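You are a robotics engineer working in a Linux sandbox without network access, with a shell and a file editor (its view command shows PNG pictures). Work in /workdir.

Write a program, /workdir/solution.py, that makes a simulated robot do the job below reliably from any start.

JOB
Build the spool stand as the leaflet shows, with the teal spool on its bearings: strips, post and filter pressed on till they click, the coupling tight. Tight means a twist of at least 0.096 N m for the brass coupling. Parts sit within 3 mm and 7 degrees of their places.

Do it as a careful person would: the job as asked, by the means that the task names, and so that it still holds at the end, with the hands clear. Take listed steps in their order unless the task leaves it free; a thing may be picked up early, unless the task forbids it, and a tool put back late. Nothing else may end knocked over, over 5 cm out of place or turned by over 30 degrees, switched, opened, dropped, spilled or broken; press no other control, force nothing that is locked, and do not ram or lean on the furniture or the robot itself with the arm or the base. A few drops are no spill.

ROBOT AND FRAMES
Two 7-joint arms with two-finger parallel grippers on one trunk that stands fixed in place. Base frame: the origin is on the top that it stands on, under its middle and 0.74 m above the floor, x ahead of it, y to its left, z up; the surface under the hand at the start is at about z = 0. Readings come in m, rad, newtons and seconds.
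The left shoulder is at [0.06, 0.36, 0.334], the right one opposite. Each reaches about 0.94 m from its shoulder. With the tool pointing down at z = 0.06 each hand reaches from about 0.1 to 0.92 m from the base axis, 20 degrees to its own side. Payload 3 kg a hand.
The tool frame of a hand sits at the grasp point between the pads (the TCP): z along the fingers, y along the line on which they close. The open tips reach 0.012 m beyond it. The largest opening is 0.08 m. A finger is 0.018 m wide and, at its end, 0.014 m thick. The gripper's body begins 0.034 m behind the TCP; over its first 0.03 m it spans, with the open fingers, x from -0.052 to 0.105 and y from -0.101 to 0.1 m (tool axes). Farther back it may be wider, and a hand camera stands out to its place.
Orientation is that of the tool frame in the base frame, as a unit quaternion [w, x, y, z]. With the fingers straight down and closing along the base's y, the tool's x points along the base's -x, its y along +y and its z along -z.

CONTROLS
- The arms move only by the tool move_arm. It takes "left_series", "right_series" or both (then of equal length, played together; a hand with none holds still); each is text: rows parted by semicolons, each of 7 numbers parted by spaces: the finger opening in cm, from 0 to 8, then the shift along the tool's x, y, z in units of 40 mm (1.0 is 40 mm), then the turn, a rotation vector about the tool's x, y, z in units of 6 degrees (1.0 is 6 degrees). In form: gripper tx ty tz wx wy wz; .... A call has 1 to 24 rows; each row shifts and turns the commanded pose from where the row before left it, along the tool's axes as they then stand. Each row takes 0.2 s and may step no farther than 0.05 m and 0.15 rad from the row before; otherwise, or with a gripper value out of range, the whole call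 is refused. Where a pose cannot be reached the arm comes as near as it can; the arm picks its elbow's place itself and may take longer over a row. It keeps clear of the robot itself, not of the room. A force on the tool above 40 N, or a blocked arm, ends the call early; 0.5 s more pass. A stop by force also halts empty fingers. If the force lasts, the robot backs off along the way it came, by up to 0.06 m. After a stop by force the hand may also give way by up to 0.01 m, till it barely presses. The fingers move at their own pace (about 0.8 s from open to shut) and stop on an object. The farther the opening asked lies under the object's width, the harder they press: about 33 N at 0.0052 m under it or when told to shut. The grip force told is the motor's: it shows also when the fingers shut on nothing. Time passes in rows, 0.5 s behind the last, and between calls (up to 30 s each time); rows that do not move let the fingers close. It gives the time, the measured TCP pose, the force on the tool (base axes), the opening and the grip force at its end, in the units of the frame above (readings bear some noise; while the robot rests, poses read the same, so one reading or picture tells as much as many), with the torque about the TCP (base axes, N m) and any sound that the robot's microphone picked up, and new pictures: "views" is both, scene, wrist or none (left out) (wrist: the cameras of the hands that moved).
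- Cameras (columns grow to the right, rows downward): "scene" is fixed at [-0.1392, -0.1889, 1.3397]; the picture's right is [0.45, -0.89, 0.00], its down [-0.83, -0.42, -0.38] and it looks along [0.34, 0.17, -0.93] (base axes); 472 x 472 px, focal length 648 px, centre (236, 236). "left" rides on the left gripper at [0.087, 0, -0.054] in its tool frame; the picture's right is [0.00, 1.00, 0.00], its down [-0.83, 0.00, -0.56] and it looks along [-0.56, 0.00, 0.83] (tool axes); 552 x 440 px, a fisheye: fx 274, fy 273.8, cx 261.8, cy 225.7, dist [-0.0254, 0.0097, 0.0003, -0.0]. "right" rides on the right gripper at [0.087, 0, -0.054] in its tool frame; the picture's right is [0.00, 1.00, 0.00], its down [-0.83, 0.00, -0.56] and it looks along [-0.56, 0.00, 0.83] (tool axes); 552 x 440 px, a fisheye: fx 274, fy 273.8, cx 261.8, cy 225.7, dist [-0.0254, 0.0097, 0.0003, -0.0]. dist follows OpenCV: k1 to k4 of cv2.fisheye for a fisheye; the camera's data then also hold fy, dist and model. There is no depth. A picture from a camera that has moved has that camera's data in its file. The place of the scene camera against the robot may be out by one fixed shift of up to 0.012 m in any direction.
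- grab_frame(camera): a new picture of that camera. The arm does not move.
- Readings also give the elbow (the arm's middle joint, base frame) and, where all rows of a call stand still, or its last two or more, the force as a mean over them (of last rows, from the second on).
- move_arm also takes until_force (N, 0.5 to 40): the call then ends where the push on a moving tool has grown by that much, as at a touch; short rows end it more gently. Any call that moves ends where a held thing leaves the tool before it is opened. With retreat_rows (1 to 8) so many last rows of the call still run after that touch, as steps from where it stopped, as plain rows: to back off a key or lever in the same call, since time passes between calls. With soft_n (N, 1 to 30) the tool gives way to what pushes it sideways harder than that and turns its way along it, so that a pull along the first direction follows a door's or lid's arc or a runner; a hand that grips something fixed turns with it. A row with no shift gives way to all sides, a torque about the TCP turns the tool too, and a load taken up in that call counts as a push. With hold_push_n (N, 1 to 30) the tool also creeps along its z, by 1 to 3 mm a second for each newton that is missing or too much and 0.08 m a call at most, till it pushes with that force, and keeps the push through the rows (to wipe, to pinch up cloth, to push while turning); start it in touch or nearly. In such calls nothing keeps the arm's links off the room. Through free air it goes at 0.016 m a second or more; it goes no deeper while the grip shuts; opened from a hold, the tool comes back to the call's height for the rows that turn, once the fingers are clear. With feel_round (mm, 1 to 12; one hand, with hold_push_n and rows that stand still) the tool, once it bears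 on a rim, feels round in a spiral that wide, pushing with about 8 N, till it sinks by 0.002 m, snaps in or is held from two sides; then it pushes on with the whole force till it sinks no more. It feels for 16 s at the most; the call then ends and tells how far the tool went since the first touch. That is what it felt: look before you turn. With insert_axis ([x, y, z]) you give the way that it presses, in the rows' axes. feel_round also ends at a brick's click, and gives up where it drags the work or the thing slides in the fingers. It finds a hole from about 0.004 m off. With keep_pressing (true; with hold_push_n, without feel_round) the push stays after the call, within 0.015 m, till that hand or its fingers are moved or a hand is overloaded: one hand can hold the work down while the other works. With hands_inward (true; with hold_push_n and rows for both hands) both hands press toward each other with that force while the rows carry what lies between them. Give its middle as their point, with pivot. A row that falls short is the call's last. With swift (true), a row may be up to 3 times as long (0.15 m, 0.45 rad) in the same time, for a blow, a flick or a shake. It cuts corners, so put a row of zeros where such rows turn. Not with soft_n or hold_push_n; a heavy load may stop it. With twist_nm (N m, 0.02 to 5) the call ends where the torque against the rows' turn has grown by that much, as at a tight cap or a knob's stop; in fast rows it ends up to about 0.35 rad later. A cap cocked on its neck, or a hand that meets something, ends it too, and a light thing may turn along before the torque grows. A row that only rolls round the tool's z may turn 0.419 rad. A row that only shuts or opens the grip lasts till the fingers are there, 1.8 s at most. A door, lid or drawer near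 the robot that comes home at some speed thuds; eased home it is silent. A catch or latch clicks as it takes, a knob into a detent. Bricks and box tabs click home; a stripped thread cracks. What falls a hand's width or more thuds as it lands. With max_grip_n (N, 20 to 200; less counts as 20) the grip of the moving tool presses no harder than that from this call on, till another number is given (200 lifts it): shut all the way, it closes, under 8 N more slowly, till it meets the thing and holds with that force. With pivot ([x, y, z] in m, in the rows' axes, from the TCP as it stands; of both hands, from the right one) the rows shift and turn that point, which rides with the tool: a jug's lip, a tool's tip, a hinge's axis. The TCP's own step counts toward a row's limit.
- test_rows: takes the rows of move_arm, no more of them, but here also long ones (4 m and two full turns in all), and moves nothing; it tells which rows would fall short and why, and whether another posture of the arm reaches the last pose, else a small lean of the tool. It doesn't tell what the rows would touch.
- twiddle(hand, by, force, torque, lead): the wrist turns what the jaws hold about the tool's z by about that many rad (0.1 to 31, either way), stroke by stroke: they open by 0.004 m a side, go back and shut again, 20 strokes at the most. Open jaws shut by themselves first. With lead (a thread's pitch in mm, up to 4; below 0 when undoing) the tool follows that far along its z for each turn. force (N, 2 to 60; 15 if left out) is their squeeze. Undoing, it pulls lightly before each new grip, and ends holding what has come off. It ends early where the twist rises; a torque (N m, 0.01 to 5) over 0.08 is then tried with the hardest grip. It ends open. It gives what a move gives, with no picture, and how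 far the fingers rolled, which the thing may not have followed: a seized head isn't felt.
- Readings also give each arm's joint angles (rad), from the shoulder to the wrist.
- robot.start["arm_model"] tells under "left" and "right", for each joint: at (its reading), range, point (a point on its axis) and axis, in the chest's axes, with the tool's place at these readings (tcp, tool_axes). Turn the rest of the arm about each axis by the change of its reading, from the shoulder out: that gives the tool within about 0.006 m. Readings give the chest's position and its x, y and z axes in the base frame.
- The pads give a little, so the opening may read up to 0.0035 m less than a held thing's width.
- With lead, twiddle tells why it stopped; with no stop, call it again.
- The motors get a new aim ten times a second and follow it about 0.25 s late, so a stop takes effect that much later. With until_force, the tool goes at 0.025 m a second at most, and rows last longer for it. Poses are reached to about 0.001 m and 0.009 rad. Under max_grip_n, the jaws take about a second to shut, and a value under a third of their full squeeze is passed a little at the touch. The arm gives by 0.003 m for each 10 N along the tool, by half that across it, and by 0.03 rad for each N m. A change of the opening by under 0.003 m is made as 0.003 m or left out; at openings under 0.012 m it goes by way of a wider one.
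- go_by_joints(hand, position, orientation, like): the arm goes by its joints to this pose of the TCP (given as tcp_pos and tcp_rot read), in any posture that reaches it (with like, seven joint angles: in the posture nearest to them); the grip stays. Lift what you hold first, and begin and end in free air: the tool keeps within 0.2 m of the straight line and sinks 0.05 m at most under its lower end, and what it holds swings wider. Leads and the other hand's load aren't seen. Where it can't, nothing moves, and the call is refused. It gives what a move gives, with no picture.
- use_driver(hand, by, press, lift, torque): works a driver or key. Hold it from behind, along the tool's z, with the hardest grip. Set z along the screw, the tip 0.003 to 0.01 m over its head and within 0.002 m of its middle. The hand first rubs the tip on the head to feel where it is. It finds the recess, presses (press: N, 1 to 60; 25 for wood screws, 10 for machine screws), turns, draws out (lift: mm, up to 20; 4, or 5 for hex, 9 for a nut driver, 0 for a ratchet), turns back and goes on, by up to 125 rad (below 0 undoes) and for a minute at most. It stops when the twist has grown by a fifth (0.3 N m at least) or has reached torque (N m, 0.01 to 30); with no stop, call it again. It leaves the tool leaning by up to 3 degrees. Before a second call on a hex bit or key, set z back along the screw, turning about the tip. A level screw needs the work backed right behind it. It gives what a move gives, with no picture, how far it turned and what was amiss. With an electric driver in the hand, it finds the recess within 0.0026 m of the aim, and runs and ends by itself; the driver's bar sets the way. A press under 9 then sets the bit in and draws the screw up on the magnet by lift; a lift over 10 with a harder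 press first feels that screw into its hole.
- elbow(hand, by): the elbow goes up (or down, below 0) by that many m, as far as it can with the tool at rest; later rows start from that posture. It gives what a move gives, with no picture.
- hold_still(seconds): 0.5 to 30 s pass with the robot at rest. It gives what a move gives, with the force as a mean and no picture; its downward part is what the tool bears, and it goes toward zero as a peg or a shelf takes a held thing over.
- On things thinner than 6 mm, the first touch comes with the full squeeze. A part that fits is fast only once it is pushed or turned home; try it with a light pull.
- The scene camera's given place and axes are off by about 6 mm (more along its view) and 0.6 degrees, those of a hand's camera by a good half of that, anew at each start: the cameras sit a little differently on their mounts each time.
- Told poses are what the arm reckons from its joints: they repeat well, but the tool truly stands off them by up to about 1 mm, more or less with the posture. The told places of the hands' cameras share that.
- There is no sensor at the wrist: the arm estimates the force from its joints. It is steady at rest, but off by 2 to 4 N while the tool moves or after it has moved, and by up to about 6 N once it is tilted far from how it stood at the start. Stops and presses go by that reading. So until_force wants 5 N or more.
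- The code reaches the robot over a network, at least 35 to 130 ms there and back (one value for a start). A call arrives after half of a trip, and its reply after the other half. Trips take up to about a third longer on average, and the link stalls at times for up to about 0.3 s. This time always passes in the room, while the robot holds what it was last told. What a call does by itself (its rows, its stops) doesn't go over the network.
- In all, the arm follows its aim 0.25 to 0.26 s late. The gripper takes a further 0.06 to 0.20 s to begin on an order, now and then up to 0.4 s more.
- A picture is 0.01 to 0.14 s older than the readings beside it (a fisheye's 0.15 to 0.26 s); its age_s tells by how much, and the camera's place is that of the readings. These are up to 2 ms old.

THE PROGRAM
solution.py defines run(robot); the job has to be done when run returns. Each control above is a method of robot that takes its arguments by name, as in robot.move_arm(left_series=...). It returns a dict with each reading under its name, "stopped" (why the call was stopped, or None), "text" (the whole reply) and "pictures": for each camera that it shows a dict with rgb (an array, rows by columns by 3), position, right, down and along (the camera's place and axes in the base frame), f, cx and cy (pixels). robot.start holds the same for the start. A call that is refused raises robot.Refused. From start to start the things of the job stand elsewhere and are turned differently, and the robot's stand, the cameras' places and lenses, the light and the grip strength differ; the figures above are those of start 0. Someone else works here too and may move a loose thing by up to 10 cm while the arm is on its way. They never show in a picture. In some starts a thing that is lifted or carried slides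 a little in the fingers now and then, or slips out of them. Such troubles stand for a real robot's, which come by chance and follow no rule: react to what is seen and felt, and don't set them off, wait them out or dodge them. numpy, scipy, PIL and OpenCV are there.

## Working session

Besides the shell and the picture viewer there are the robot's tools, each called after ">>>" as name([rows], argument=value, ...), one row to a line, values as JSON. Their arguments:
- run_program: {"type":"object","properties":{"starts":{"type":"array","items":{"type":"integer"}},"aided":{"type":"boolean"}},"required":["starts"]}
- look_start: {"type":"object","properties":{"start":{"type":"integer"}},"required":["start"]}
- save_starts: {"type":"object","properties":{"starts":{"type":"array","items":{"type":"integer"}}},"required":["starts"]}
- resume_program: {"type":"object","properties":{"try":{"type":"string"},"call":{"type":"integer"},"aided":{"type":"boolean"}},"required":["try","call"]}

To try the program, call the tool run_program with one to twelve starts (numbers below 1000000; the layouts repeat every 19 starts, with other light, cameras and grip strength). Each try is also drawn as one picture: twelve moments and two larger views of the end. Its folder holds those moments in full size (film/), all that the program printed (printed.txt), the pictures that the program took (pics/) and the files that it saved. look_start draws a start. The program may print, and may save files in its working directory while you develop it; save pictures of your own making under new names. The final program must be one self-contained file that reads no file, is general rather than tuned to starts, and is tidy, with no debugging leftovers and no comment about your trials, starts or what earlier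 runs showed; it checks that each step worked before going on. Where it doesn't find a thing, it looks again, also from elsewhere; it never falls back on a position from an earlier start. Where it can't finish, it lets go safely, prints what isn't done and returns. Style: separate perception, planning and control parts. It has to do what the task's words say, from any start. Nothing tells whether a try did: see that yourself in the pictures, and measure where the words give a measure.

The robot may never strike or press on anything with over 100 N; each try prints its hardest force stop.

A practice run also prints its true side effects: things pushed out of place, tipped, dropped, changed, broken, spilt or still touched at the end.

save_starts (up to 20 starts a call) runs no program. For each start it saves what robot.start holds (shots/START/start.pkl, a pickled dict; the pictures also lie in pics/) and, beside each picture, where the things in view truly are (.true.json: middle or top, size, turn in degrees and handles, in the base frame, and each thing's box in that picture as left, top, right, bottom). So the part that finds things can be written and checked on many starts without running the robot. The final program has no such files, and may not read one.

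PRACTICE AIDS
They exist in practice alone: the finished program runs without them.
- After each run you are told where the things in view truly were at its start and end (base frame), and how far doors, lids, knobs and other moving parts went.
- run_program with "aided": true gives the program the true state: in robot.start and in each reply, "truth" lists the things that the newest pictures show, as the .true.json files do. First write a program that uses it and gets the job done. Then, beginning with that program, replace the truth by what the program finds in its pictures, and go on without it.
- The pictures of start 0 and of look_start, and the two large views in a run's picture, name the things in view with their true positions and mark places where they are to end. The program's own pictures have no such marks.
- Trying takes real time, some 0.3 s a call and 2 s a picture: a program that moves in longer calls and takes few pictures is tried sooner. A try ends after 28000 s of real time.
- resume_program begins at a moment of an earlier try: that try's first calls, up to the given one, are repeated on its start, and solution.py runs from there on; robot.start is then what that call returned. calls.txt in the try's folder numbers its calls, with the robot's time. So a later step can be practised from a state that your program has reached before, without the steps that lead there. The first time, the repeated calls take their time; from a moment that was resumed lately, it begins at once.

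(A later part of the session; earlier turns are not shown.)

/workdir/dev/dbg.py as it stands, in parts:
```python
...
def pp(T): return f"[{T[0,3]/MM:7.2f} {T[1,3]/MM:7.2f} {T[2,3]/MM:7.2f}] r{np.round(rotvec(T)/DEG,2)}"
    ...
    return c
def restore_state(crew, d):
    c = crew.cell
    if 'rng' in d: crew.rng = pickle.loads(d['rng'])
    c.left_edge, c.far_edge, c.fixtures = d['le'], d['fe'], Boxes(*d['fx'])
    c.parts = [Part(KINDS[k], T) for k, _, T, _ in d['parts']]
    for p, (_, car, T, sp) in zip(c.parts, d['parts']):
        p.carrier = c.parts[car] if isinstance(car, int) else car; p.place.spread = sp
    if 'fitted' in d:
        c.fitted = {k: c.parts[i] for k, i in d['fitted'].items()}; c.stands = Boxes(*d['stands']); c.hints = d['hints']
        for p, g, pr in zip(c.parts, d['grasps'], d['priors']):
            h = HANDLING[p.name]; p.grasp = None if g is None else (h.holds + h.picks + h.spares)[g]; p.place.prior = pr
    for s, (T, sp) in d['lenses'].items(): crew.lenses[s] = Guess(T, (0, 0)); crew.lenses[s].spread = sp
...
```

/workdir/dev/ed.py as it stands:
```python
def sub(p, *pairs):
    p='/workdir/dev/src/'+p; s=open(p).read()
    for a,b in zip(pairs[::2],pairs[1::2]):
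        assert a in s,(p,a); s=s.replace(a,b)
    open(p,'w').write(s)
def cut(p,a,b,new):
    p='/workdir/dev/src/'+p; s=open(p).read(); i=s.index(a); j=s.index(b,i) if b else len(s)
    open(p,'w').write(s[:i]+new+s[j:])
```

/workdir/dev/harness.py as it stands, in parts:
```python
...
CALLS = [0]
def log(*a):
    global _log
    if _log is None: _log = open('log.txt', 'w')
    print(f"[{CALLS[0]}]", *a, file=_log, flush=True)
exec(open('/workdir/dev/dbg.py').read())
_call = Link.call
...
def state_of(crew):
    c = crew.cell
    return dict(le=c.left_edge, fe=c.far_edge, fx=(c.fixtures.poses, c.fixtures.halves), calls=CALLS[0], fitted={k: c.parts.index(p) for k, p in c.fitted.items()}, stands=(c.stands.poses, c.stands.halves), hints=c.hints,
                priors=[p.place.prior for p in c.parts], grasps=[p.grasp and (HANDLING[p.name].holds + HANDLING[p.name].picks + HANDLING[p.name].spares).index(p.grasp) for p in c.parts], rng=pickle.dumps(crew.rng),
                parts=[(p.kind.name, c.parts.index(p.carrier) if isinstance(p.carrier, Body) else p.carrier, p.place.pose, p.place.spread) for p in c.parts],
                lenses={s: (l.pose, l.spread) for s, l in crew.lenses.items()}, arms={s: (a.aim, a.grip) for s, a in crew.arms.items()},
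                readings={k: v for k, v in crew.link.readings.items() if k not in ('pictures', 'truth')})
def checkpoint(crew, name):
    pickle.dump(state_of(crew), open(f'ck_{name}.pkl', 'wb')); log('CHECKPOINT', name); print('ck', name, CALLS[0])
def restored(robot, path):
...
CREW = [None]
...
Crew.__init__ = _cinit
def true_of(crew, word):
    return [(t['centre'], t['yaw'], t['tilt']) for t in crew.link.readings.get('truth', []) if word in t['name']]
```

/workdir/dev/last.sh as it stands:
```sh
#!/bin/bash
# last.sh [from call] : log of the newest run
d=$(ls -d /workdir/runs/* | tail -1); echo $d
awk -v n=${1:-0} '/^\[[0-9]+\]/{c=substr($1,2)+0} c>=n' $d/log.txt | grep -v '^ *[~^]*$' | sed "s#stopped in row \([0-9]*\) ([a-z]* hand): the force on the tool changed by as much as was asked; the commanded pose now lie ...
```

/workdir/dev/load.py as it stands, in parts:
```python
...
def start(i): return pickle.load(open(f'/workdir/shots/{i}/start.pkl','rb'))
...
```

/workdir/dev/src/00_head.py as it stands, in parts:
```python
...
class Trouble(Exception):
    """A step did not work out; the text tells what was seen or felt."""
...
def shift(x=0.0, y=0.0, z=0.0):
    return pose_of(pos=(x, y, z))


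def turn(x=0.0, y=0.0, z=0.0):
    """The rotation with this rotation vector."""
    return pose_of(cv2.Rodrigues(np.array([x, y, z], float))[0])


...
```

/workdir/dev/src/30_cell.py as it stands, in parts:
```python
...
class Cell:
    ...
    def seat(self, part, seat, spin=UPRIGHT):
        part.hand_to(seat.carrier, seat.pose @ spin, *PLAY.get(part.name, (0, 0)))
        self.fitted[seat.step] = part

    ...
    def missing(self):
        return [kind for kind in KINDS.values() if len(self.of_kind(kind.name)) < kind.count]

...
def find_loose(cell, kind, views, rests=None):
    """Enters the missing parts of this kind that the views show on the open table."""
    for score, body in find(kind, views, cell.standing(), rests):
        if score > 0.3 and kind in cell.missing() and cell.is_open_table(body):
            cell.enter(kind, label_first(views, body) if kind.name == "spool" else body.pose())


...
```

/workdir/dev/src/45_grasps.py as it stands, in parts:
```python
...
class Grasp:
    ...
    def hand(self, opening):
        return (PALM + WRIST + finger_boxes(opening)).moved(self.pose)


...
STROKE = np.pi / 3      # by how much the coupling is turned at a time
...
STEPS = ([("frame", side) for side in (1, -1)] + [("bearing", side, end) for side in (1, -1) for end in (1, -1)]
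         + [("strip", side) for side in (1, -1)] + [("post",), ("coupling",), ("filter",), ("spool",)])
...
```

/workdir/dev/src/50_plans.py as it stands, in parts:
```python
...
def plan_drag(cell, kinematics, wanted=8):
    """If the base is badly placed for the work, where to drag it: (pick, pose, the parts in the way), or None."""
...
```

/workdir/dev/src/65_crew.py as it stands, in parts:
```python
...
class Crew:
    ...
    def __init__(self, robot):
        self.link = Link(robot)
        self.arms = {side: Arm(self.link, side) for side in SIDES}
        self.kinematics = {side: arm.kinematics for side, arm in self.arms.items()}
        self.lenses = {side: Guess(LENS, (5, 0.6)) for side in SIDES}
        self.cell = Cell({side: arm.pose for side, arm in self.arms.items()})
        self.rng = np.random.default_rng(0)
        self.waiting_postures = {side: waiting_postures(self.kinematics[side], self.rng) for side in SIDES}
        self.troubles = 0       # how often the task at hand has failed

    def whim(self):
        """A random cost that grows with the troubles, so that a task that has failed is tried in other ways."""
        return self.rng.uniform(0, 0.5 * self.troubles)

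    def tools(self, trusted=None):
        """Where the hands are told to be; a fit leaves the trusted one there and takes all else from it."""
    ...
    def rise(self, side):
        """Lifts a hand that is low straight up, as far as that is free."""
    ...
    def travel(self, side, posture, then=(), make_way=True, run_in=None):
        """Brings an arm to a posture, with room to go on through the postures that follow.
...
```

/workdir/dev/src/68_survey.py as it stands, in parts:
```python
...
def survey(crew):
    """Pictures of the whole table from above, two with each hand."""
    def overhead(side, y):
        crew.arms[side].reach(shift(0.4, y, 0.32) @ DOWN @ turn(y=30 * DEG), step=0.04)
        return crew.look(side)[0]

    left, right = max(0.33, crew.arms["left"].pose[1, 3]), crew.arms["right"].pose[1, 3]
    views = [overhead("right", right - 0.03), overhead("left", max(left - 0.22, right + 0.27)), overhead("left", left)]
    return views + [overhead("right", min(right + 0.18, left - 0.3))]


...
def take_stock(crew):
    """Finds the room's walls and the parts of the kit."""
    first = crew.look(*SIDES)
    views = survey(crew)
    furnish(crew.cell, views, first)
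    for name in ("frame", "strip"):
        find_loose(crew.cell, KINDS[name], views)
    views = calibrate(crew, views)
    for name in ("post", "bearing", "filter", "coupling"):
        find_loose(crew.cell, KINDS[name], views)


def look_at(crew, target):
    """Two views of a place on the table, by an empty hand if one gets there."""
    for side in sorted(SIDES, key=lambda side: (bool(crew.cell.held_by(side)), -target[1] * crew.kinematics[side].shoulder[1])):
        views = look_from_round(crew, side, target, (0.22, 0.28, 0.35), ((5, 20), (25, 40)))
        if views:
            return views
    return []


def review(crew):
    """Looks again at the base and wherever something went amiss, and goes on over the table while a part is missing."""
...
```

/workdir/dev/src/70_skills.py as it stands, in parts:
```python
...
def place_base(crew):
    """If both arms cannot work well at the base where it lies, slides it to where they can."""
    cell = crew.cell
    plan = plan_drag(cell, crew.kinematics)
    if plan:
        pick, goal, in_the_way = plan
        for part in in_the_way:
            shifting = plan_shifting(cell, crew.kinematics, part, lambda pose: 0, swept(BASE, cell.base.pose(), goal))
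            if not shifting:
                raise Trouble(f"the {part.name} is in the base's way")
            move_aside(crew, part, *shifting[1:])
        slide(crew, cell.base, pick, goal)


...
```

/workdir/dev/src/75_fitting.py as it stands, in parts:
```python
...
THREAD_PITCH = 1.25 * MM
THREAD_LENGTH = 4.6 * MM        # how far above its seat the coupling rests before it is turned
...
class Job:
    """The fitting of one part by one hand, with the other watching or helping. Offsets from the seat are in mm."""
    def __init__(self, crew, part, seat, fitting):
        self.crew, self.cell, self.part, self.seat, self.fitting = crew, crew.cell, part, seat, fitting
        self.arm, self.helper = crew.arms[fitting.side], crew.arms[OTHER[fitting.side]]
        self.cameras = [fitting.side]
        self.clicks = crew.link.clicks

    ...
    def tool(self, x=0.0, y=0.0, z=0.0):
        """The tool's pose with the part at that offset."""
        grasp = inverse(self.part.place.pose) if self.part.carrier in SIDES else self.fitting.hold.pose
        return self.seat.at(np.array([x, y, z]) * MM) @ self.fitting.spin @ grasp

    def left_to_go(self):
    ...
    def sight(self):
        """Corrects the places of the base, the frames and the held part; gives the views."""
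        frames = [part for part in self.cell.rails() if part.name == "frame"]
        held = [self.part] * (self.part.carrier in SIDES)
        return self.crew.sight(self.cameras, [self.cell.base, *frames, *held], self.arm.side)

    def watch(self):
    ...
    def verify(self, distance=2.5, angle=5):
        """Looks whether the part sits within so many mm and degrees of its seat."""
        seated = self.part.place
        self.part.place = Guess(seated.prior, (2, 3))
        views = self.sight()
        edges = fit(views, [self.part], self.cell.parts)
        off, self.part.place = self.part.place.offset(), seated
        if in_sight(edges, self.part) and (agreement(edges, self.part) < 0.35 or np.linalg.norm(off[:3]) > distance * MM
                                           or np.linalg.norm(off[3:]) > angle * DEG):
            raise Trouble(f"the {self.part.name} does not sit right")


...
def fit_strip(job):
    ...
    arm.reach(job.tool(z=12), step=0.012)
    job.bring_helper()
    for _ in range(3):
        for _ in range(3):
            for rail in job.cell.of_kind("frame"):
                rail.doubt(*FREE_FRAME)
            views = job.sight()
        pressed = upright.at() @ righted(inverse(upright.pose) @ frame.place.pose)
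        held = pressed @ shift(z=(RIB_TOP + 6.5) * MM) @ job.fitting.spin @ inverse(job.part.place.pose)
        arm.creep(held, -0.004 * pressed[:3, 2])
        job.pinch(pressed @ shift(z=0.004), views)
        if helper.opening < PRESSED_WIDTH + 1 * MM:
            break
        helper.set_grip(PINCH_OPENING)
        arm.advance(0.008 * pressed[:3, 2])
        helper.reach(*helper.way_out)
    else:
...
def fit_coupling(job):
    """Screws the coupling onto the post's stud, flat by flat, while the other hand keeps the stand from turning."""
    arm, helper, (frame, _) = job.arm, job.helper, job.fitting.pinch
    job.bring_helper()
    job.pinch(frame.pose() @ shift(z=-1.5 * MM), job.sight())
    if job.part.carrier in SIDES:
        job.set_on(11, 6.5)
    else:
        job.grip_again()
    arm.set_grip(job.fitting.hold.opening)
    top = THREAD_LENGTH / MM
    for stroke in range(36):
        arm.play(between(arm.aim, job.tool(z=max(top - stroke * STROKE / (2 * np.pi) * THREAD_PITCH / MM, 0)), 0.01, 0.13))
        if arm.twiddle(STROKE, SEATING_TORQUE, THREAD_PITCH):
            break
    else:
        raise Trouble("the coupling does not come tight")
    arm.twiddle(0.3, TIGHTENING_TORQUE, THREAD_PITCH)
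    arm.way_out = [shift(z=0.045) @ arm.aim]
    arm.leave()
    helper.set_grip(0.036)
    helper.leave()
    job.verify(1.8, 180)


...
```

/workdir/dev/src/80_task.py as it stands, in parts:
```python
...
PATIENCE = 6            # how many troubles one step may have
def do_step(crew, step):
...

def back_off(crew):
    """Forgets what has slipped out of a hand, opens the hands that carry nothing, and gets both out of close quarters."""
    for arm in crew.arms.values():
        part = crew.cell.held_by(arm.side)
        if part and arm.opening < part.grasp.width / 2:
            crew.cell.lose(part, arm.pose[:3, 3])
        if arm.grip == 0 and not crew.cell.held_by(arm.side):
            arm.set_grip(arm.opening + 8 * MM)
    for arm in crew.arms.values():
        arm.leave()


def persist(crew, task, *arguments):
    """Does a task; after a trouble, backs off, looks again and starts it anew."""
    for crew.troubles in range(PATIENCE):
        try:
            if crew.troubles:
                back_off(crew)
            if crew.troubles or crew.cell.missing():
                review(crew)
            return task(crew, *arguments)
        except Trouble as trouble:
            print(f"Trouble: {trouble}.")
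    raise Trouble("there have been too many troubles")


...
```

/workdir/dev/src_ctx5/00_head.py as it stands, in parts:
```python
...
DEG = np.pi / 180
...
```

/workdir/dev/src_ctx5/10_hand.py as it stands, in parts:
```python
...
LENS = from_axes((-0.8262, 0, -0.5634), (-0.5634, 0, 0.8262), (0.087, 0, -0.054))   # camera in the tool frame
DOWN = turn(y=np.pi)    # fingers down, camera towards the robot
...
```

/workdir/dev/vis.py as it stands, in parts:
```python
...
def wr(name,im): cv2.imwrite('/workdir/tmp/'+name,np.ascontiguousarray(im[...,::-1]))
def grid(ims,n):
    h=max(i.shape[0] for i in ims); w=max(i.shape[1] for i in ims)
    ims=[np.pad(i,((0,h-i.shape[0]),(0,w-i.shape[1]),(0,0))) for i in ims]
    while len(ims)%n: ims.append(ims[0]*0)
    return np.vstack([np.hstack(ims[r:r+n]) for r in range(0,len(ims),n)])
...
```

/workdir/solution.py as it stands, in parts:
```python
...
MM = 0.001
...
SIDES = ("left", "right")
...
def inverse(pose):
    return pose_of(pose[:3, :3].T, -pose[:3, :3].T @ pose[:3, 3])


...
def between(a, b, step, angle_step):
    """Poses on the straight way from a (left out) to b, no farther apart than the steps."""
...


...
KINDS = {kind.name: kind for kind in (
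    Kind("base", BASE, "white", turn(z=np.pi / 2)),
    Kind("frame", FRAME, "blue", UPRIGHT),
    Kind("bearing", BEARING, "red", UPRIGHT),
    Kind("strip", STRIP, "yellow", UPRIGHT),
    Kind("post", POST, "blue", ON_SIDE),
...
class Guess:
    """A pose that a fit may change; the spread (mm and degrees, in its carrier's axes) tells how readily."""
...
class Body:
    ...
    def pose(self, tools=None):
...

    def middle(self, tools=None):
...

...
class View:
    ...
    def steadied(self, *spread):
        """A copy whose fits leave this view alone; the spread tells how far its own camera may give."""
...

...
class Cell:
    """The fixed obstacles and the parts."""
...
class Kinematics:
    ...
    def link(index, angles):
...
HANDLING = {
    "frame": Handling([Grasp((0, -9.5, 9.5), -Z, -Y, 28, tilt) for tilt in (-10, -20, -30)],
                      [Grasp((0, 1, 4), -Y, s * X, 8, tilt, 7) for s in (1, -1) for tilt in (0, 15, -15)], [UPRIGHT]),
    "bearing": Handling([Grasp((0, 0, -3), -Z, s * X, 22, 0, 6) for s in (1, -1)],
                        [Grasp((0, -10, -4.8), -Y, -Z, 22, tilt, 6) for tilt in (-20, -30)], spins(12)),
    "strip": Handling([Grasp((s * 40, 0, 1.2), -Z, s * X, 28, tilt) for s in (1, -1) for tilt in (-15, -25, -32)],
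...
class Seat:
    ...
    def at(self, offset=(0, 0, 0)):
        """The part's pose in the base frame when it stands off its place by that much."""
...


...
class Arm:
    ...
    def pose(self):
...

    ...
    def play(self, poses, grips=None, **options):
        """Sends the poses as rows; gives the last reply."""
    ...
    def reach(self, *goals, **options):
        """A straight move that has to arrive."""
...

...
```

```bash
cd /workdir; ls runs/053_start15 | head -20; python3 -c "
import json
for t in json.load(open('shots/15/pics/000_scene.true.json'))['things']: print({k:v for k,v in t.items() if k not in ('box',)})
" | cut -c1-260; cat runs/053_start15/calls.txt | tail -3 | cut -c1-200
```

```text
calls.txt
ck_cp_done.pkl
ck_cp_tw.pkl
ck_fail.pkl
film
film.png
fits
log.txt
pics
printed.txt
solution.py
{'name': 'white stand base', 'centre': [0.246, 0.004, 0.007], 'size': [0.1, 0.192, 0.014], 'yaw': 96.0, 'tilt': 0, 'foot_top_z': [0.0, 0.014]}
{'name': 'blue side frame', 'centre': [0.435, -0.091, 0.012], 'size': [0.118, 0.049, 0.024], 'yaw': -44.0, 'tilt': 0, 'foot_top_z': [0.0, 0.024]}
{'name': 'blue side frame', 'centre': [0.308, 0.157, 0.012], 'size': [0.118, 0.049, 0.024], 'yaw': -87.0, 'tilt': 0, 'foot_top_z': [0.0, 0.024]}
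{'name': 'ball bearing', 'centre': [0.189, -0.129, 0.015], 'size': [0.022, 0.022, 0.007], 'yaw': -73.0, 'tilt': 0, 'foot_top_z': [0.011, 0.018]}
{'name': 'ball bearing', 'centre': [0.229, -0.117, 0.015], 'size': [0.022, 0.022, 0.007], 'yaw': -73.0, 'tilt': 0, 'foot_top_z': [0.011, 0.018]}
{'name': 'ball bearing', 'centre': [0.27, -0.105, 0.015], 'size': [0.022, 0.022, 0.007], 'yaw': -73.0, 'tilt': 0, 'foot_top_z': [0.011, 0.018]}
{'name': 'ball bearing', 'centre': [0.31, -0.093, 0.015], 'size': [0.022, 0.022, 0.007], 'yaw': -73.0, 'tilt': 0, 'foot_top_z': [0.011, 0.018]}
{'name': 'teal filament spool', 'centre': [0.333, -0.261, 0.084], 'size': [0.16, 0.16, 0.056], 'yaw': -10.0, 'tilt': 90, 'foot_top_z': [0.004, 0.164]}
{'name': 'yellow cover strip', 'centre': [0.381, 0.131, 0.005], 'size': [0.118, 0.028, 0.009], 'yaw': -88.0, 'tilt': 0, 'foot_top_z': [0.0, 0.009]}
{'name': 'yellow cover strip', 'centre': [0.467, 0.1, 0.005], 'size': [0.118, 0.028, 0.009], 'yaw': -76.0, 'tilt': 0, 'foot_top_z': [0.0, 0.009]}
{'name': 'blue guide post', 'centre': [0.238, 0.302, 0.01], 'size': [0.026, 0.02, 0.077], 'yaw': -96.0, 'tilt': 90, 'foot_top_z': [0.0, 0.02]}
{'name': 'brass coupling', 'centre': [0.461, 0.241, 0.009], 'size': [0.018, 0.021, 0.023], 'yaw': 46.0, 'tilt': 90, 'foot_top_z': [0.0, 0.018]}
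{'name': 'pink dust filter', 'centre': [0.23, 0.144, 0.011], 'size': [0.022, 0.022, 0.028], 'yaw': 8.0, 'tilt': 90, 'foot_top_z': [0.0, 0.022]}
{'name': 'leaflet', 'centre': [0.62, -0.055, 0.133], 'size': [0.42, 0.193, 0.265], 'yaw': -91.0, 'tilt': 0, 'foot_top_z': [0.0, 0.265]}
{'name': 'blue radio module', 'centre': [0.425, -0.395, 0.007], 'size': [0.023, 0.025, 0.014], 'yaw': -90.0, 'tilt': 0, 'foot_top_z': [0.0, 0.015]}
{'name': 'green motor driver', 'centre': [0.415, -0.45, 0.011], 'size': [0.015, 0.02, 0.022], 'yaw': -90.0, 'tilt': 0, 'foot_top_z': [0.0, 0.023]}
709 925.8 s hold_still
710 925.9 s grab_frame
711 926.0 s grab_frame
```

```bash
cd /workdir; cat > /tmp/e.py <<'E'
import sys; sys.path.insert(0,'/workdir/dev')
from ed import *
sub('75_fitting.py','''        self.cameras = [fitting.side]
''','''        self.cameras, self.grasp = [fitting.side], fitting.hold.pose
''','''        grasp = inverse(self.part.place.pose) if self.part.carrier in SIDES else self.fitting.hold.pose
        return self.seat.at(np.array([x, y, z]) * MM) @ self.fitting.spin @ grasp
''','''        return self.seat.at(np.array([x, y, z]) * MM) @ self.fitting.spin @ self.grasp
''','''        return self.crew.sight(self.cameras, [self.cell.base, *frames, *held], self.arm.side)
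''','''        views = self.crew.sight(self.cameras, [self.cell.base, *frames, *held], self.arm.side)
        self.grasp = inverse(self.part.place.pose) if held else self.grasp
        return views
''','''        seated = self.part.place
        self.part.place = Guess(seated.prior, (2, 3))
        views = self.sight()
''','''        views, seated = [view.steadied() for view in self.sight()], self.part.place
        self.part.place = Guess(seated.prior, (2, 3))
''','job.fitting.spin @ inverse(job.part.place.pose)','job.fitting.spin @ job.grasp',
'''    top = THREAD_LENGTH / MM
    for stroke in range(36):
        arm.play(between(arm.aim, job.tool(z=max(top - stroke * STROKE / (2 * np.pi) * THREAD_PITCH / MM, 0)), 0.01, 0.13))
''','''    job.grasp = job.fitting.hold.pose
    for stroke in range(36):
        arm.reach(job.tool(z=max(THREAD_LENGTH - stroke * STROKE / (2 * np.pi) * THREAD_PITCH, 0) / MM))
''')
sub('80_task.py','''                back_off(crew)
            if crew.troubles or crew.cell.missing():
''','''                back_off(crew)
''')
sub('68_survey.py','''        find_loose(crew.cell, KINDS[name], views)


def look_at''','''        find_loose(crew.cell, KINDS[name], views)
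    if crew.cell.missing():
        review(crew)


def look_at''')
s=open('/workdir/dev/harness.py').read()
s=s.replace("hints=c.hints,","hints=c.hints, done=c.done, troubles=crew.troubles, ways={s: a.way_out for s, a in crew.arms.items()},\n                origins=[p.origin and (p.origin[0].side, all_grasps(p).index(p.origin[0].grasp), p.origin[1]) for p in c.parts],")
s=s.replace("(HANDLING[p.name].holds + HANDLING[p.name].picks + HANDLING[p.name].spares).index(p.grasp)","all_grasps(p).index(p.grasp)")
s=s.replace("log('CHECKPOINT', name); print('ck', name, CALLS[0])","log('CHECKPOINT', name)")
s=s[:s.index('def true_of')]+'''
NAMES = dict(base='stand base', frame='side frame', bearing='ball bearing', strip='cover strip', post='guide post', coupling='brass coupling', filter='dust filter', spool='teal')
_sight = Crew.sight
def _sighted(self, sides, parts, trusted):
    V = _sight(self, sides, parts, trusted); T = self.link.readings.get('truth'); out = []
    for p in parts if T else ():
        m = p.middle(V[0].tools); c = [np.array(t['centre']) for t in T if NAMES[p.name] in t['name']]
        if c: out.append(f"{p.name}{np.round((m - min(c, key=lambda x: np.linalg.norm(x - m))) / MM, 1)}")
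    if out: log('   err', *out)
    return V
Crew.sight = _sighted
def traced(name):
    f = globals()[name]
    def g(*a, **k):
        log('>>', name, *[getattr(x, 'step', None) or getattr(x, 'name', None) or (x if isinstance(x, (tuple, str)) else '') or (f"{x.side} tilt{x.grasp.tilt} c{x.cost:.1f}" if isinstance(x, Pick) else f"tilt{x.tilt} {np.round(x.pose[:3, 3] / MM)}" if isinstance(x, Grasp) else '') for x in a[1:]])
        if name in ('do_step', 'place_base', 'back_off') or name == 'hand_over' and 0: checkpoint(CREW[0], f'{CALLS[0]:04d}')
        try: return f(*a, **k)
        except Trouble as t:
            if not getattr(t, 'told', 0): t.told = 1; log('TROUBLE', t, '@', '<'.join(f'{x.name}:{x.lineno}' for x in traceback.extract_tb(t.__traceback__)[::-1] if x.name not in ('g', '_logged', '_sighted')))
            raise
    globals()[name] = g
for _n in 'do_step place_base back_off review pick_up lay slide hand_over put_back take_stock look_at'.split(): traced(_n)
_bring = Job.bring
def _brought(self):
    checkpoint(self.crew, f'{CALLS[0]:04d}'); log('>> bring', self.seat.step, self.arm.side, f'tilt{self.fitting.hold.tilt} c{self.fitting.cost:.1f}'); _bring(self)
Job.bring = _brought
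_lose = Cell.lose
def _lost(self, part, near): log('LOSE', part.name, np.round(near, 3)); _lose(self, part, near)
Cell.lose = _lost
_enter = Cell.enter
def _entered(self, kind, pose): log('enter', kind.name, pp(pose)); return _enter(self, kind, pose)
Cell.enter = _entered
_run = run
def run(robot):
    import glob
    global Crew, take_stock
    t0 = time.time()
    if robot.start['clock'] > 0:
        me = os.getcwd().rsplit('_start', 1)[1]
        for f in sorted(glob.glob(f'/workdir/runs/*_start{me}/ck_[0-9]*.pkl'), reverse=True):
            r = pickle.load(open(f, 'rb'))['readings']
            if abs(r['clock'] - robot.start['clock']) < 0.3 and np.abs(np.subtract(r['left_tcp_pos'], robot.start['left_tcp_pos'])).max() < 2e-3: break
        else: return print('no checkpoint', robot.start['clock'])
        crew = restored(robot, f); log('from', f)
        Crew = lambda robot: crew
        def take_stock(crew):
            if crew.troubles or any(a.way_out for a in crew.arms.values()): persist(crew, lambda c: (back_off(c), review(c)))
    try: _run(robot)
    except Exception as e:
        log(traceback.format_exc()); print('crashed:', repr(e))
    checkpoint(CREW[0], f'{CALLS[0]:04d}'); log('END', len(CREW[0].cell.done), f'{time.time() - t0:.0f}s'); print('done', len(CREW[0].cell.done), 'calls', CALLS[0])
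'''
open('/workdir/dev/harness.py','w').write(s)
s=open('/workdir/dev/dbg.py').read()
s=s.replace("def restore_state(","def all_grasps(p): h = HANDLING[p.name]; return h.holds + h.picks + h.spares + h.slides\ndef restore_state(")
s=s.replace("h = HANDLING[p.name]; p.grasp = None if g is None else (h.holds + h.picks + h.spares)[g]; p.place.prior = pr","p.grasp = None if g is None else all_grasps(p)[g]; p.place.prior = pr\n    if 'done' in d:\n        import types\n        c.done = d['done']; crew.troubles = d['troubles']\n        for p, o in zip(c.parts, d['origins']): p.origin = o and (types.SimpleNamespace(side=o[0], grasp=all_grasps(p)[o[1]]), o[2])\n        for s, w in d['ways'].items() if hasattr(crew, 'arms') else (): crew.arms[s].way_out = w")
open('/workdir/dev/dbg.py','w').write(s)
E
python3 /tmp/e.py; python3 dev/build.py dev/harness.py; python3 -m pyflakes solution.py 2>&1 | head; python3 -c "import solution"
```

```text
python3.13: No module named pyflakes
```

>>> run_program(starts=[12], aided=true)

```text
start 12: the program ran to its end; ended at 74 s after 50 calls; force stops 0; side effects: none; picture: runs/055_start12/film.png
truly, at the start (base frame, m): white stand base middle [0.309, -0.011, 0.007], turned -92.0 degrees; blue side frame middle [0.077, 0.128, 0.012], turned -173.0 degrees; blue side frame middle [0.322, 0.292, 0.012], turned 99.0 degrees; ball bearing middle [0.226, -0.153, 0.015], turned -90.0 degrees; ball bearing middle [0.268, -0.153, 0.015], turned -90.0 degrees; ball bearing middle [0.31, -0.153, 0.015], turned -90.0 degrees; ball bearing middle [0.352, -0.152, 0.015], turned -90.0 degrees; teal filament spool middle [0.402, -0.247, 0.084], turned 6.0 degrees; yellow cover strip middle [0.413, 0.16, 0.005],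 turned -102.0 degrees; yellow cover strip middle [0.471, 0.153, 0.005], turned -88.0 degrees; blue guide post middle [0.404, 0.306, 0.01], turned 16.0 degrees; brass coupling middle [0.36, 0.388, 0.009], turned -175.0 degrees; pink dust filter middle [0.207, 0.116, 0.011], turned -59.0 degrees; leaflet middle [0.623, -0.049, 0.133], turned -93.0 degrees; grey spool chock middle [0.402, -0.247, 0.011], turned -84.0 degrees; blue radio module middle [0.425, -0.395, 0.007], turned -90.0 degrees
truly, at the end (base frame, m): white stand base middle [0.379, 0.013, 0.007], turned -92.0 degrees; blue side frame middle [0.077, 0.128, 0.012], turned -173.0 degrees; blue side frame middle [0.322, 0.292, 0.012], turned 99.0 degrees; ball bearing middle [0.226, -0.153, 0.015], turned -90.0 degrees; ball bearing middle [0.268, -0.153, 0.015], turned -90.0 degrees; ball bearing middle [0.31, -0.153, 0.015], turned -90.0 degrees; ball bearing middle [0.352, -0.152, 0.015], turned -90.0 degrees; teal filament spool middle [0.402, -0.247, 0.084], turned 6.0 degrees; yellow cover strip middle [0.413, 0.16, 0.005], turned -102.0 degrees; yellow cover strip middle [0.471, 0.153, 0.005], turned -88.0 degrees; blue guide post middle [0.404, 0.306, 0.01], turned 16.0 degrees; brass coupling middle [0.36, 0.388, 0.009], turned -175.0 degrees; pink dust filter middle [0.207, 0.116, 0.011], turned -59.0 degrees; grey bearing holder middle [0.289, -0.153, 0.008], turned -90.0 degrees; leaflet middle [0.623, -0.049, 0.133], turned -93.0 degrees; grey spool chock middle [0.402, -0.247, 0.011], turned -84.0 degrees
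Giving up: the pictures of the base do not agree. Not done: frame, frame, bearing, bearing, bearing, bearing, strip, strip, post, coupling, filter, spool
done 0 calls 50
```

```bash
cd /workdir; dev/last.sh 0 170; ls runs/055_start12/pics | head -40
```

```text
/workdir/runs/055_start12
[0] >> take_stock
[4]   t=3.6 move r [ 399.9 -265.8  320.3] F [-0.1 -0.6  0. ] w80.1 g0   
[7]   t=6.9 move l [399.6 110.2 320. ] F [ 0.3 -0.6  0.1] w80.1 g0   
[10]   t=10.6 move l [401.3 329.4 319. ] F [0.  0.6 0.9] w80.1 g0   
[13]   t=13.7 move r [399.7 -55.5 319.8] F [ 0.9  0.5 -0.1] w80.1 g0   
[15] enter base [ 308.96  -12.56    0.30] r[ -0.01  -0.01 -92.15]
[15] enter spool [ 397.82 -246.79   84.08] r[89.88  4.89  4.89]
[15] enter frame [ 311.08  288.48    0.15] r[-0.01  0.   98.79]
[15] enter frame [  72.13  114.44   -0.19] r[   0.06   -0.   -172.72]
[15] enter strip [ 474.63  152.13   -0.17] r[-0.    0.   91.77]
[15] enter strip [ 414.53  158.67   -0.12] r[-0.01  0.   78.08]
[16]   t=20.9 go_b r [ 481.6 -326.4  409. ] F [ 0.1 -1.1 -1.1] w80.1 g0   
[17]   t=23.0 go_b l [402.9 157.1 259.6] F [ 0.2  0.2 -0.3] w80.1 g0  miss0.15 
[18]   t=25.4 go_b l [307.4 -11.1 189.7] F [-0.8  0.7 -0.1] w80.1 g0   
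[19]   t=27.1 move l [307.6 -10.7  58.6] F [ 1.4  0.2 -0.6] w80.1 g0   
[22]   t=30.6 move l [307.  -10.9 188.9] F [ 0.6  0.4 -0.8] w80.1 g0   
[23]   t=33.6 go_b l [327.7   2.5 190. ] F [-1.2 -1.3  0.4] w80.1 g0  miss0.12 
[24]   t=35.2 move l [327.    1.8  52.4] F [-1.   0.2  0.5] w80.1 g0   
[27]   t=38.0 move l [326.3   2.4 190.1] F [0.3 0.4 1. ] w80.1 g0   
[28]   t=40.0 go_b l [321.6 -15.7 189.1] F [-1.1 -0.1  0.6] w80.1 g0  miss0.18 
[29]   t=42.1 go_b l [318.8 -29.8 189.3] F [-1.6 -1.4  0.5] w80.1 g0   
[30]   t=43.6 move l [319.3 -30.5  54.2] F [-1.   0.4  0.7] w80.1 g0   
[33]   t=46.5 move l [318.6 -29.9 190.8] F [-1.  -1.3  0.6] w80.1 g0   
[34]   t=49.4 go_b l [538.5 316.6 437.1] F [0.  1.4 0.6] w80.1 g0   
[35]   t=50.8 go_b r [ 440.8 -143.6  298.6] F [ 0.  -0.2  0.6] w80.1 g0   
[36]   t=52.9 go_b r [306.7 -13.8 189.8] F [-1.6  0.   1.1] w80.1 g0   
[37]   t=54.7 move r [306.9 -14.2  58.3] F [ 0.3 -0.5  0.3] w80.1 g0   
[40]   t=58.2 move r [307.6 -13.4 191. ] F [-1.2  1.7  0.4] w80.1 g0   
[41]   t=61.0 go_b r [320.9 -33.1 189.7] F [1.7 0.2 0. ] w80.1 g0   
[42]   t=62.6 move r [320.4 -32.6  52.6] F [ 1.4 -0.3  2.1] w80.1 g0   
[45]   t=65.3 move r [320.6 -33.7 190.6] F [-0.3 -0.1  1.4] w80.1 g0   
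[46]   t=68.5 go_b r [323.9  -0.2 189.6] F [ 1.1 -0.6  0.4] w80.1 g0   
[47]   t=70.1 move r [324.4  -0.6  54.3] F [ 1.4 -2.1  0.8] w80.1 g0   
[49] TROUBLE the pictures of the base do not agree @ calibrate:1901<take_stock:1914
[50]   t=74.0 move r [324.2  -0.3 189.8] F [ 1.5 -0.5  0.1] w80.1 g0   
[50] CHECKPOINT 0050
[50] END 0 35s
000_left.json
000_left.png
000_right.json
000_right.png
000_scene.json
000_scene.png
002_left.json
002_left.png
003_right.json
003_right.png
006_right.json
006_right.png
010_left.json
010_left.png
013_left.json
013_left.png
017_right.json
017_right.png
025_left.json
025_left.png
031_left.json
031_left.png
038_left.json
038_left.png
047_right.json
047_right.png
054_right.json
054_right.png
060_right.json
060_right.png
```

View /workdir/runs/055_start12/film.png

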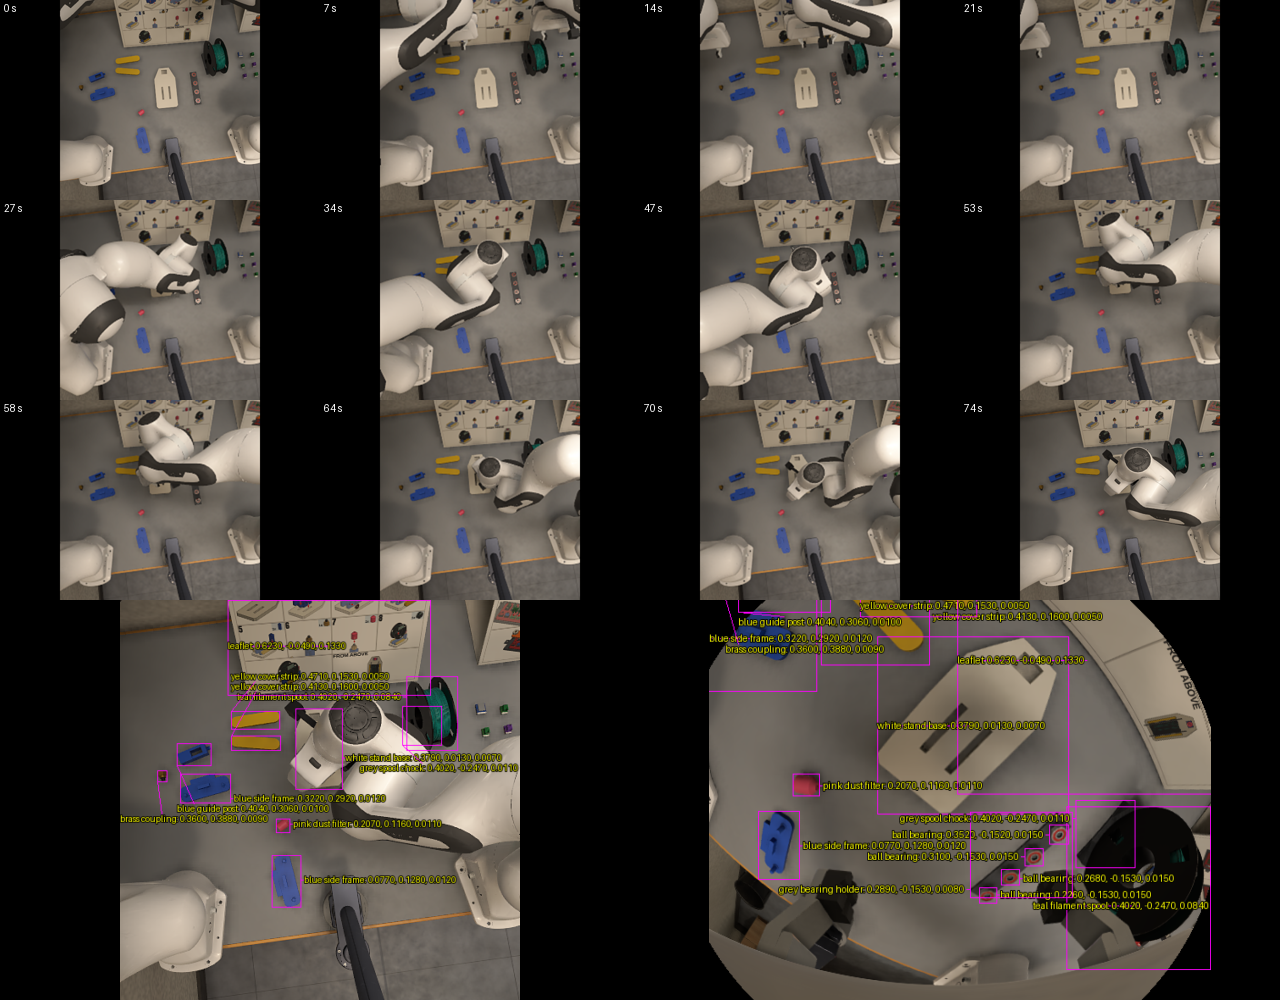

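```bash
cd /workdir; cat > /tmp/p.py <<'E'
import sys,glob,cv2; sys.path.insert(0,'/workdir/dev')
from vis import *
fs=[f'/workdir/runs/055_start12/pics/{n}.png' for n in ('025_left','031_left','038_left')]
wr('a.png',grid([cv2.resize(cv2.imread(f)[...,::-1],None,fx=.6,fy=.6) for f in fs],3))
E
python3 /tmp/p.py
```

```text
(no output)
```

View /workdir/tmp/a.png

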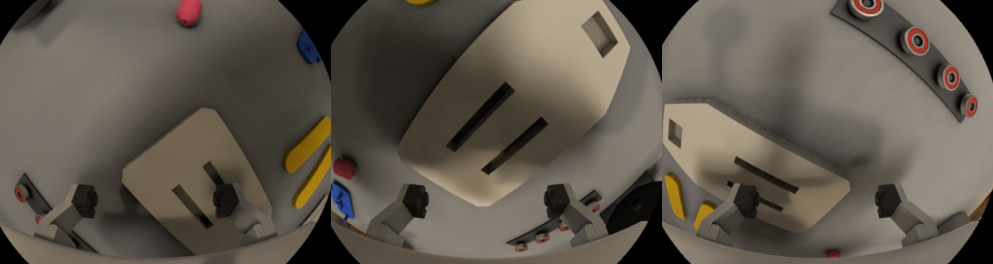

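```bash
cd /workdir; cat > /tmp/e.py <<'E'
import sys; sys.path.insert(0,'/workdir/dev')
from ed import *
sub('65_crew.py','''        self.lenses = {side: Guess(LENS, (5, 0.6)) for side in SIDES}
        self.cell = Cell({side: arm.pose for side, arm in self.arms.items()})
''','''        self.homes = {side: arm.joints for side, arm in self.arms.items()}
''','''        self.troubles = 0       # how often the task at hand has failed
''','''        self.troubles = 0       # how often the task at hand has failed
        self.forget()

    def forget(self):
        self.lenses = {side: Guess(LENS, (5, 0.6)) for side in SIDES}
        self.cell = Cell({side: arm.pose for side, arm in self.arms.items()})
''')
sub('68_survey.py','''two with each hand."""
    def overhead(side, y):
        crew.arms[side].reach(shift(0.4, y, 0.32) @ DOWN @ turn(y=30 * DEG), step=0.04)
''','''two with each hand; after a trouble, from other places."""
    def overhead(side, y):
        x, z, tilt = (0.4, 0.32, 30 * DEG) + crew.rng.uniform(-1, 1, 3) * (0.04, 0.025, 6 * DEG) * min(crew.troubles, 1)
        crew.arms[side].reach(shift(x, y, z) @ DOWN @ turn(y=tilt), step=0.04)
''','''def look_at(''','''def start_over(crew):
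    for side in SIDES:
        crew.travel(side, crew.homes[side])
    crew.forget()


def look_at(''')
cut('80_task.py','def persist(',None,'''def recover(crew):
    back_off(crew)
    review(crew)


def persist(crew, task, recovery=recover):
    """Does a task; after a trouble, recovers and starts it anew."""
    for troubles in range(PATIENCE):
        crew.troubles = troubles
        try:
            if troubles:
                recovery(crew)
            return task(crew)
        except Trouble as trouble:
            print(f"Trouble: {trouble}.")
    raise Trouble("there have been too many troubles")


def do_next_step(crew):
    do_step(crew, next(step for step in STEPS if step not in crew.cell.done))


def run(robot):
    crew = Crew(robot)
    try:
        persist(crew, take_stock, start_over)
        persist(crew, place_base)
        while len(crew.cell.done) < len(STEPS):
            persist(crew, do_next_step)
    except Trouble as trouble:
        print(f"Giving up: {trouble}. Not done:", ", ".join(step[0] for step in STEPS if step not in crew.cell.done))
    for side in SIDES:
        crew.rise(side)
''')
sub('70_skills.py','''    plan = plan_drag(cell, crew.kinematics)
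''','''    plan = not cell.fitted and plan_drag(cell, crew.kinematics)
''')
s=open('/workdir/dev/harness.py').read()
s=s.replace("persist(crew, lambda c: (back_off(c), review(c)))","persist(crew, recover)").replace("            if crew.troubles or any(","            if crew.was_troubled or any(").replace("crew = restored(robot, f); log('from', f)","crew = restored(robot, f); log('from', f); crew.was_troubled = crew.troubles and 'back_off' in open(os.path.dirname(f) + '/log.txt').read().split('CHECKPOINT ' + f[-8:-4])[0][-200:]")
open('/workdir/dev/harness.py','w').write(s)
E
python3 /tmp/e.py; python3 dev/build.py dev/harness.py; python3 -c "import solution"
```

```text
(no output)
```

>>> run_program(starts=[12,2], aided=true)

```text
start 12: the program ran to its end; ended at 264 s after 164 calls; force stops 0; side effects: none; picture: runs/056_start12/film.png
truly, at the start (base frame, m): white stand base middle [0.309, -0.011, 0.007], turned -92.0 degrees; blue side frame middle [0.077, 0.128, 0.012], turned -173.0 degrees; blue side frame middle [0.322, 0.292, 0.012], turned 99.0 degrees; ball bearing middle [0.226, -0.153, 0.015], turned -90.0 degrees; ball bearing middle [0.268, -0.153, 0.015], turned -90.0 degrees; ball bearing middle [0.31, -0.153, 0.015], turned -90.0 degrees; ball bearing middle [0.352, -0.152, 0.015], turned -90.0 degrees; teal filament spool middle [0.402, -0.247, 0.084], turned 6.0 degrees; yellow cover strip middle [0.413, 0.16, 0.005], turned -102.0 degrees; yellow cover strip middle [0.471, 0.153, 0.005], turned -88.0 degrees; blue guide post middle [0.404, 0.306, 0.01], turned 16.0 degrees; brass coupling middle [0.36, 0.388, 0.009], turned -175.0 degrees; pink dust filter middle [0.207, 0.116, 0.011], turned -59.0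 degrees; leaflet middle [0.623, -0.049, 0.133], turned -93.0 degrees; grey spool chock middle [0.402, -0.247, 0.011], turned -84.0 degrees; blue radio module middle [0.425, -0.395, 0.007], turned -90.0 degrees
truly, at the end (base frame, m): white stand base middle [0.308, -0.011, 0.007], turned -92.0 degrees; blue side frame middle [0.077, 0.128, 0.012], turned -173.0 degrees; blue side frame middle [0.281, -0.034, 0.027], turned -2.0 degrees; ball bearing middle [0.226, -0.153, 0.015], turned -90.0 degrees; ball bearing middle [0.268, -0.153, 0.015], turned -90.0 degrees; ball bearing middle [0.31, -0.153, 0.015], turned -90.0 degrees; ball bearing middle [0.352, -0.152, 0.015], turned -90.0 degrees; teal filament spool middle [0.402, -0.247, 0.084], turned 6.0 degrees; yellow cover strip middle [0.413, 0.16, 0.005], turned -102.0 degrees; yellow cover strip middle [0.471, 0.153, 0.005], turned -88.0 degrees; blue guide post middle [0.404, 0.306, 0.01], turned 16.0 degrees; brass coupling middle [0.36, 0.388, 0.009], turned -175.0 degrees; pink dust filter middle [0.207, 0.116, 0.011], turned -59.0 degrees; grey bearing holder middle [0.289, -0.153, 0.008], turned -90.0 degrees; leaflet middle [0.634, -0.62, 0.133], turned -90.0 degrees; green motor driver middle [0.415, -0.45, 0.011], turned -90.0 degrees
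Trouble: the right arm ended 94 mm short: None.
crashed: IndexError('list index out of range')
done 1 calls 162

start 2: the program ran to its end; ended at 156 s after 108 calls; force stops 0; side effects: rs side is still touched; picture: runs/056_start2/film.png
truly, at the start (base frame, m): white stand base middle [0.37, 0.009, 0.007], turned -80.0 degrees; blue side frame middle [0.125, -0.066, 0.012], turned 127.0 degrees; blue side frame middle [0.276, 0.196, 0.012], turned -114.0 degrees; ball bearing middle [0.343, -0.169, 0.015], turned -102.0 degrees; ball bearing middle [0.384, -0.178, 0.015], turned -102.0 degrees; ball bearing middle [0.425, -0.186, 0.015], turned -102.0 degrees; ball bearing middle [0.466, -0.195, 0.015], turned -102.0 degrees; teal filament spool middle [0.296, -0.273, 0.084], turned -3.0 degrees; yellow cover strip middle [0.371, 0.167, 0.005], turned -90.0 degrees; yellow cover strip middle [0.448, 0.175, 0.005], turned -85.0 degrees; blue guide post middle [0.586, 0.248, 0.01], turned 137.0 degrees; pink dust filter middle [0.407, 0.319, 0.011], turned -2.0 degrees; leaflet middle [0.623, -0.024, 0.133], turned -91.0 degrees; grey bearing holder middle [0.404, -0.182, 0.008], turned -102.0 degrees; blue radio module middle [0.425, -0.395, 0.007], turned -90.0 degrees; green motor driver middle [0.365, -0.395, 0.011], turned -90.0 degrees
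truly, at the end (base frame, m): white stand base middle [0.37, 0.009, 0.007], turned -80.0 degrees; blue side frame middle [0.541, 0.198, 0.296], turned 71.0 degrees; blue side frame middle [0.276, 0.196, 0.012], turned -114.0 degrees; ball bearing middle [0.343, -0.169, 0.015], turned -102.0 degrees; ball bearing middle [0.384, -0.178, 0.015], turned -102.0 degrees; ball bearing middle [0.425, -0.186, 0.015], turned -102.0 degrees; ball bearing middle [0.466, -0.195, 0.015], turned -102.0 degrees; teal filament spool middle [0.296, -0.273, 0.084], turned -3.0 degrees; yellow cover strip middle [0.371, 0.167, 0.005], turned -90.0 degrees; yellow cover strip middle [0.448, 0.175, 0.005], turned -85.0 degrees; blue guide post middle [0.586, 0.248, 0.01], turned 137.0 degrees; brass coupling middle [0.178, 0.113, 0.009], turned -134.0 degrees; pink dust filter middle [0.407, 0.319, 0.011], turned -2.0 degrees; grey spool chock middle [0.296, -0.273, 0.011], turned -93.0 degrees; grey bearing holder middle [0.404, -0.182, 0.008], turned -102.0 degrees; leaflet middle [0.623, -0.024, 0.133], turned -91.0 degrees
Trouble: the right arm finds no free way.
crashed: IndexError('list index out of range')
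done 0 calls 108
```

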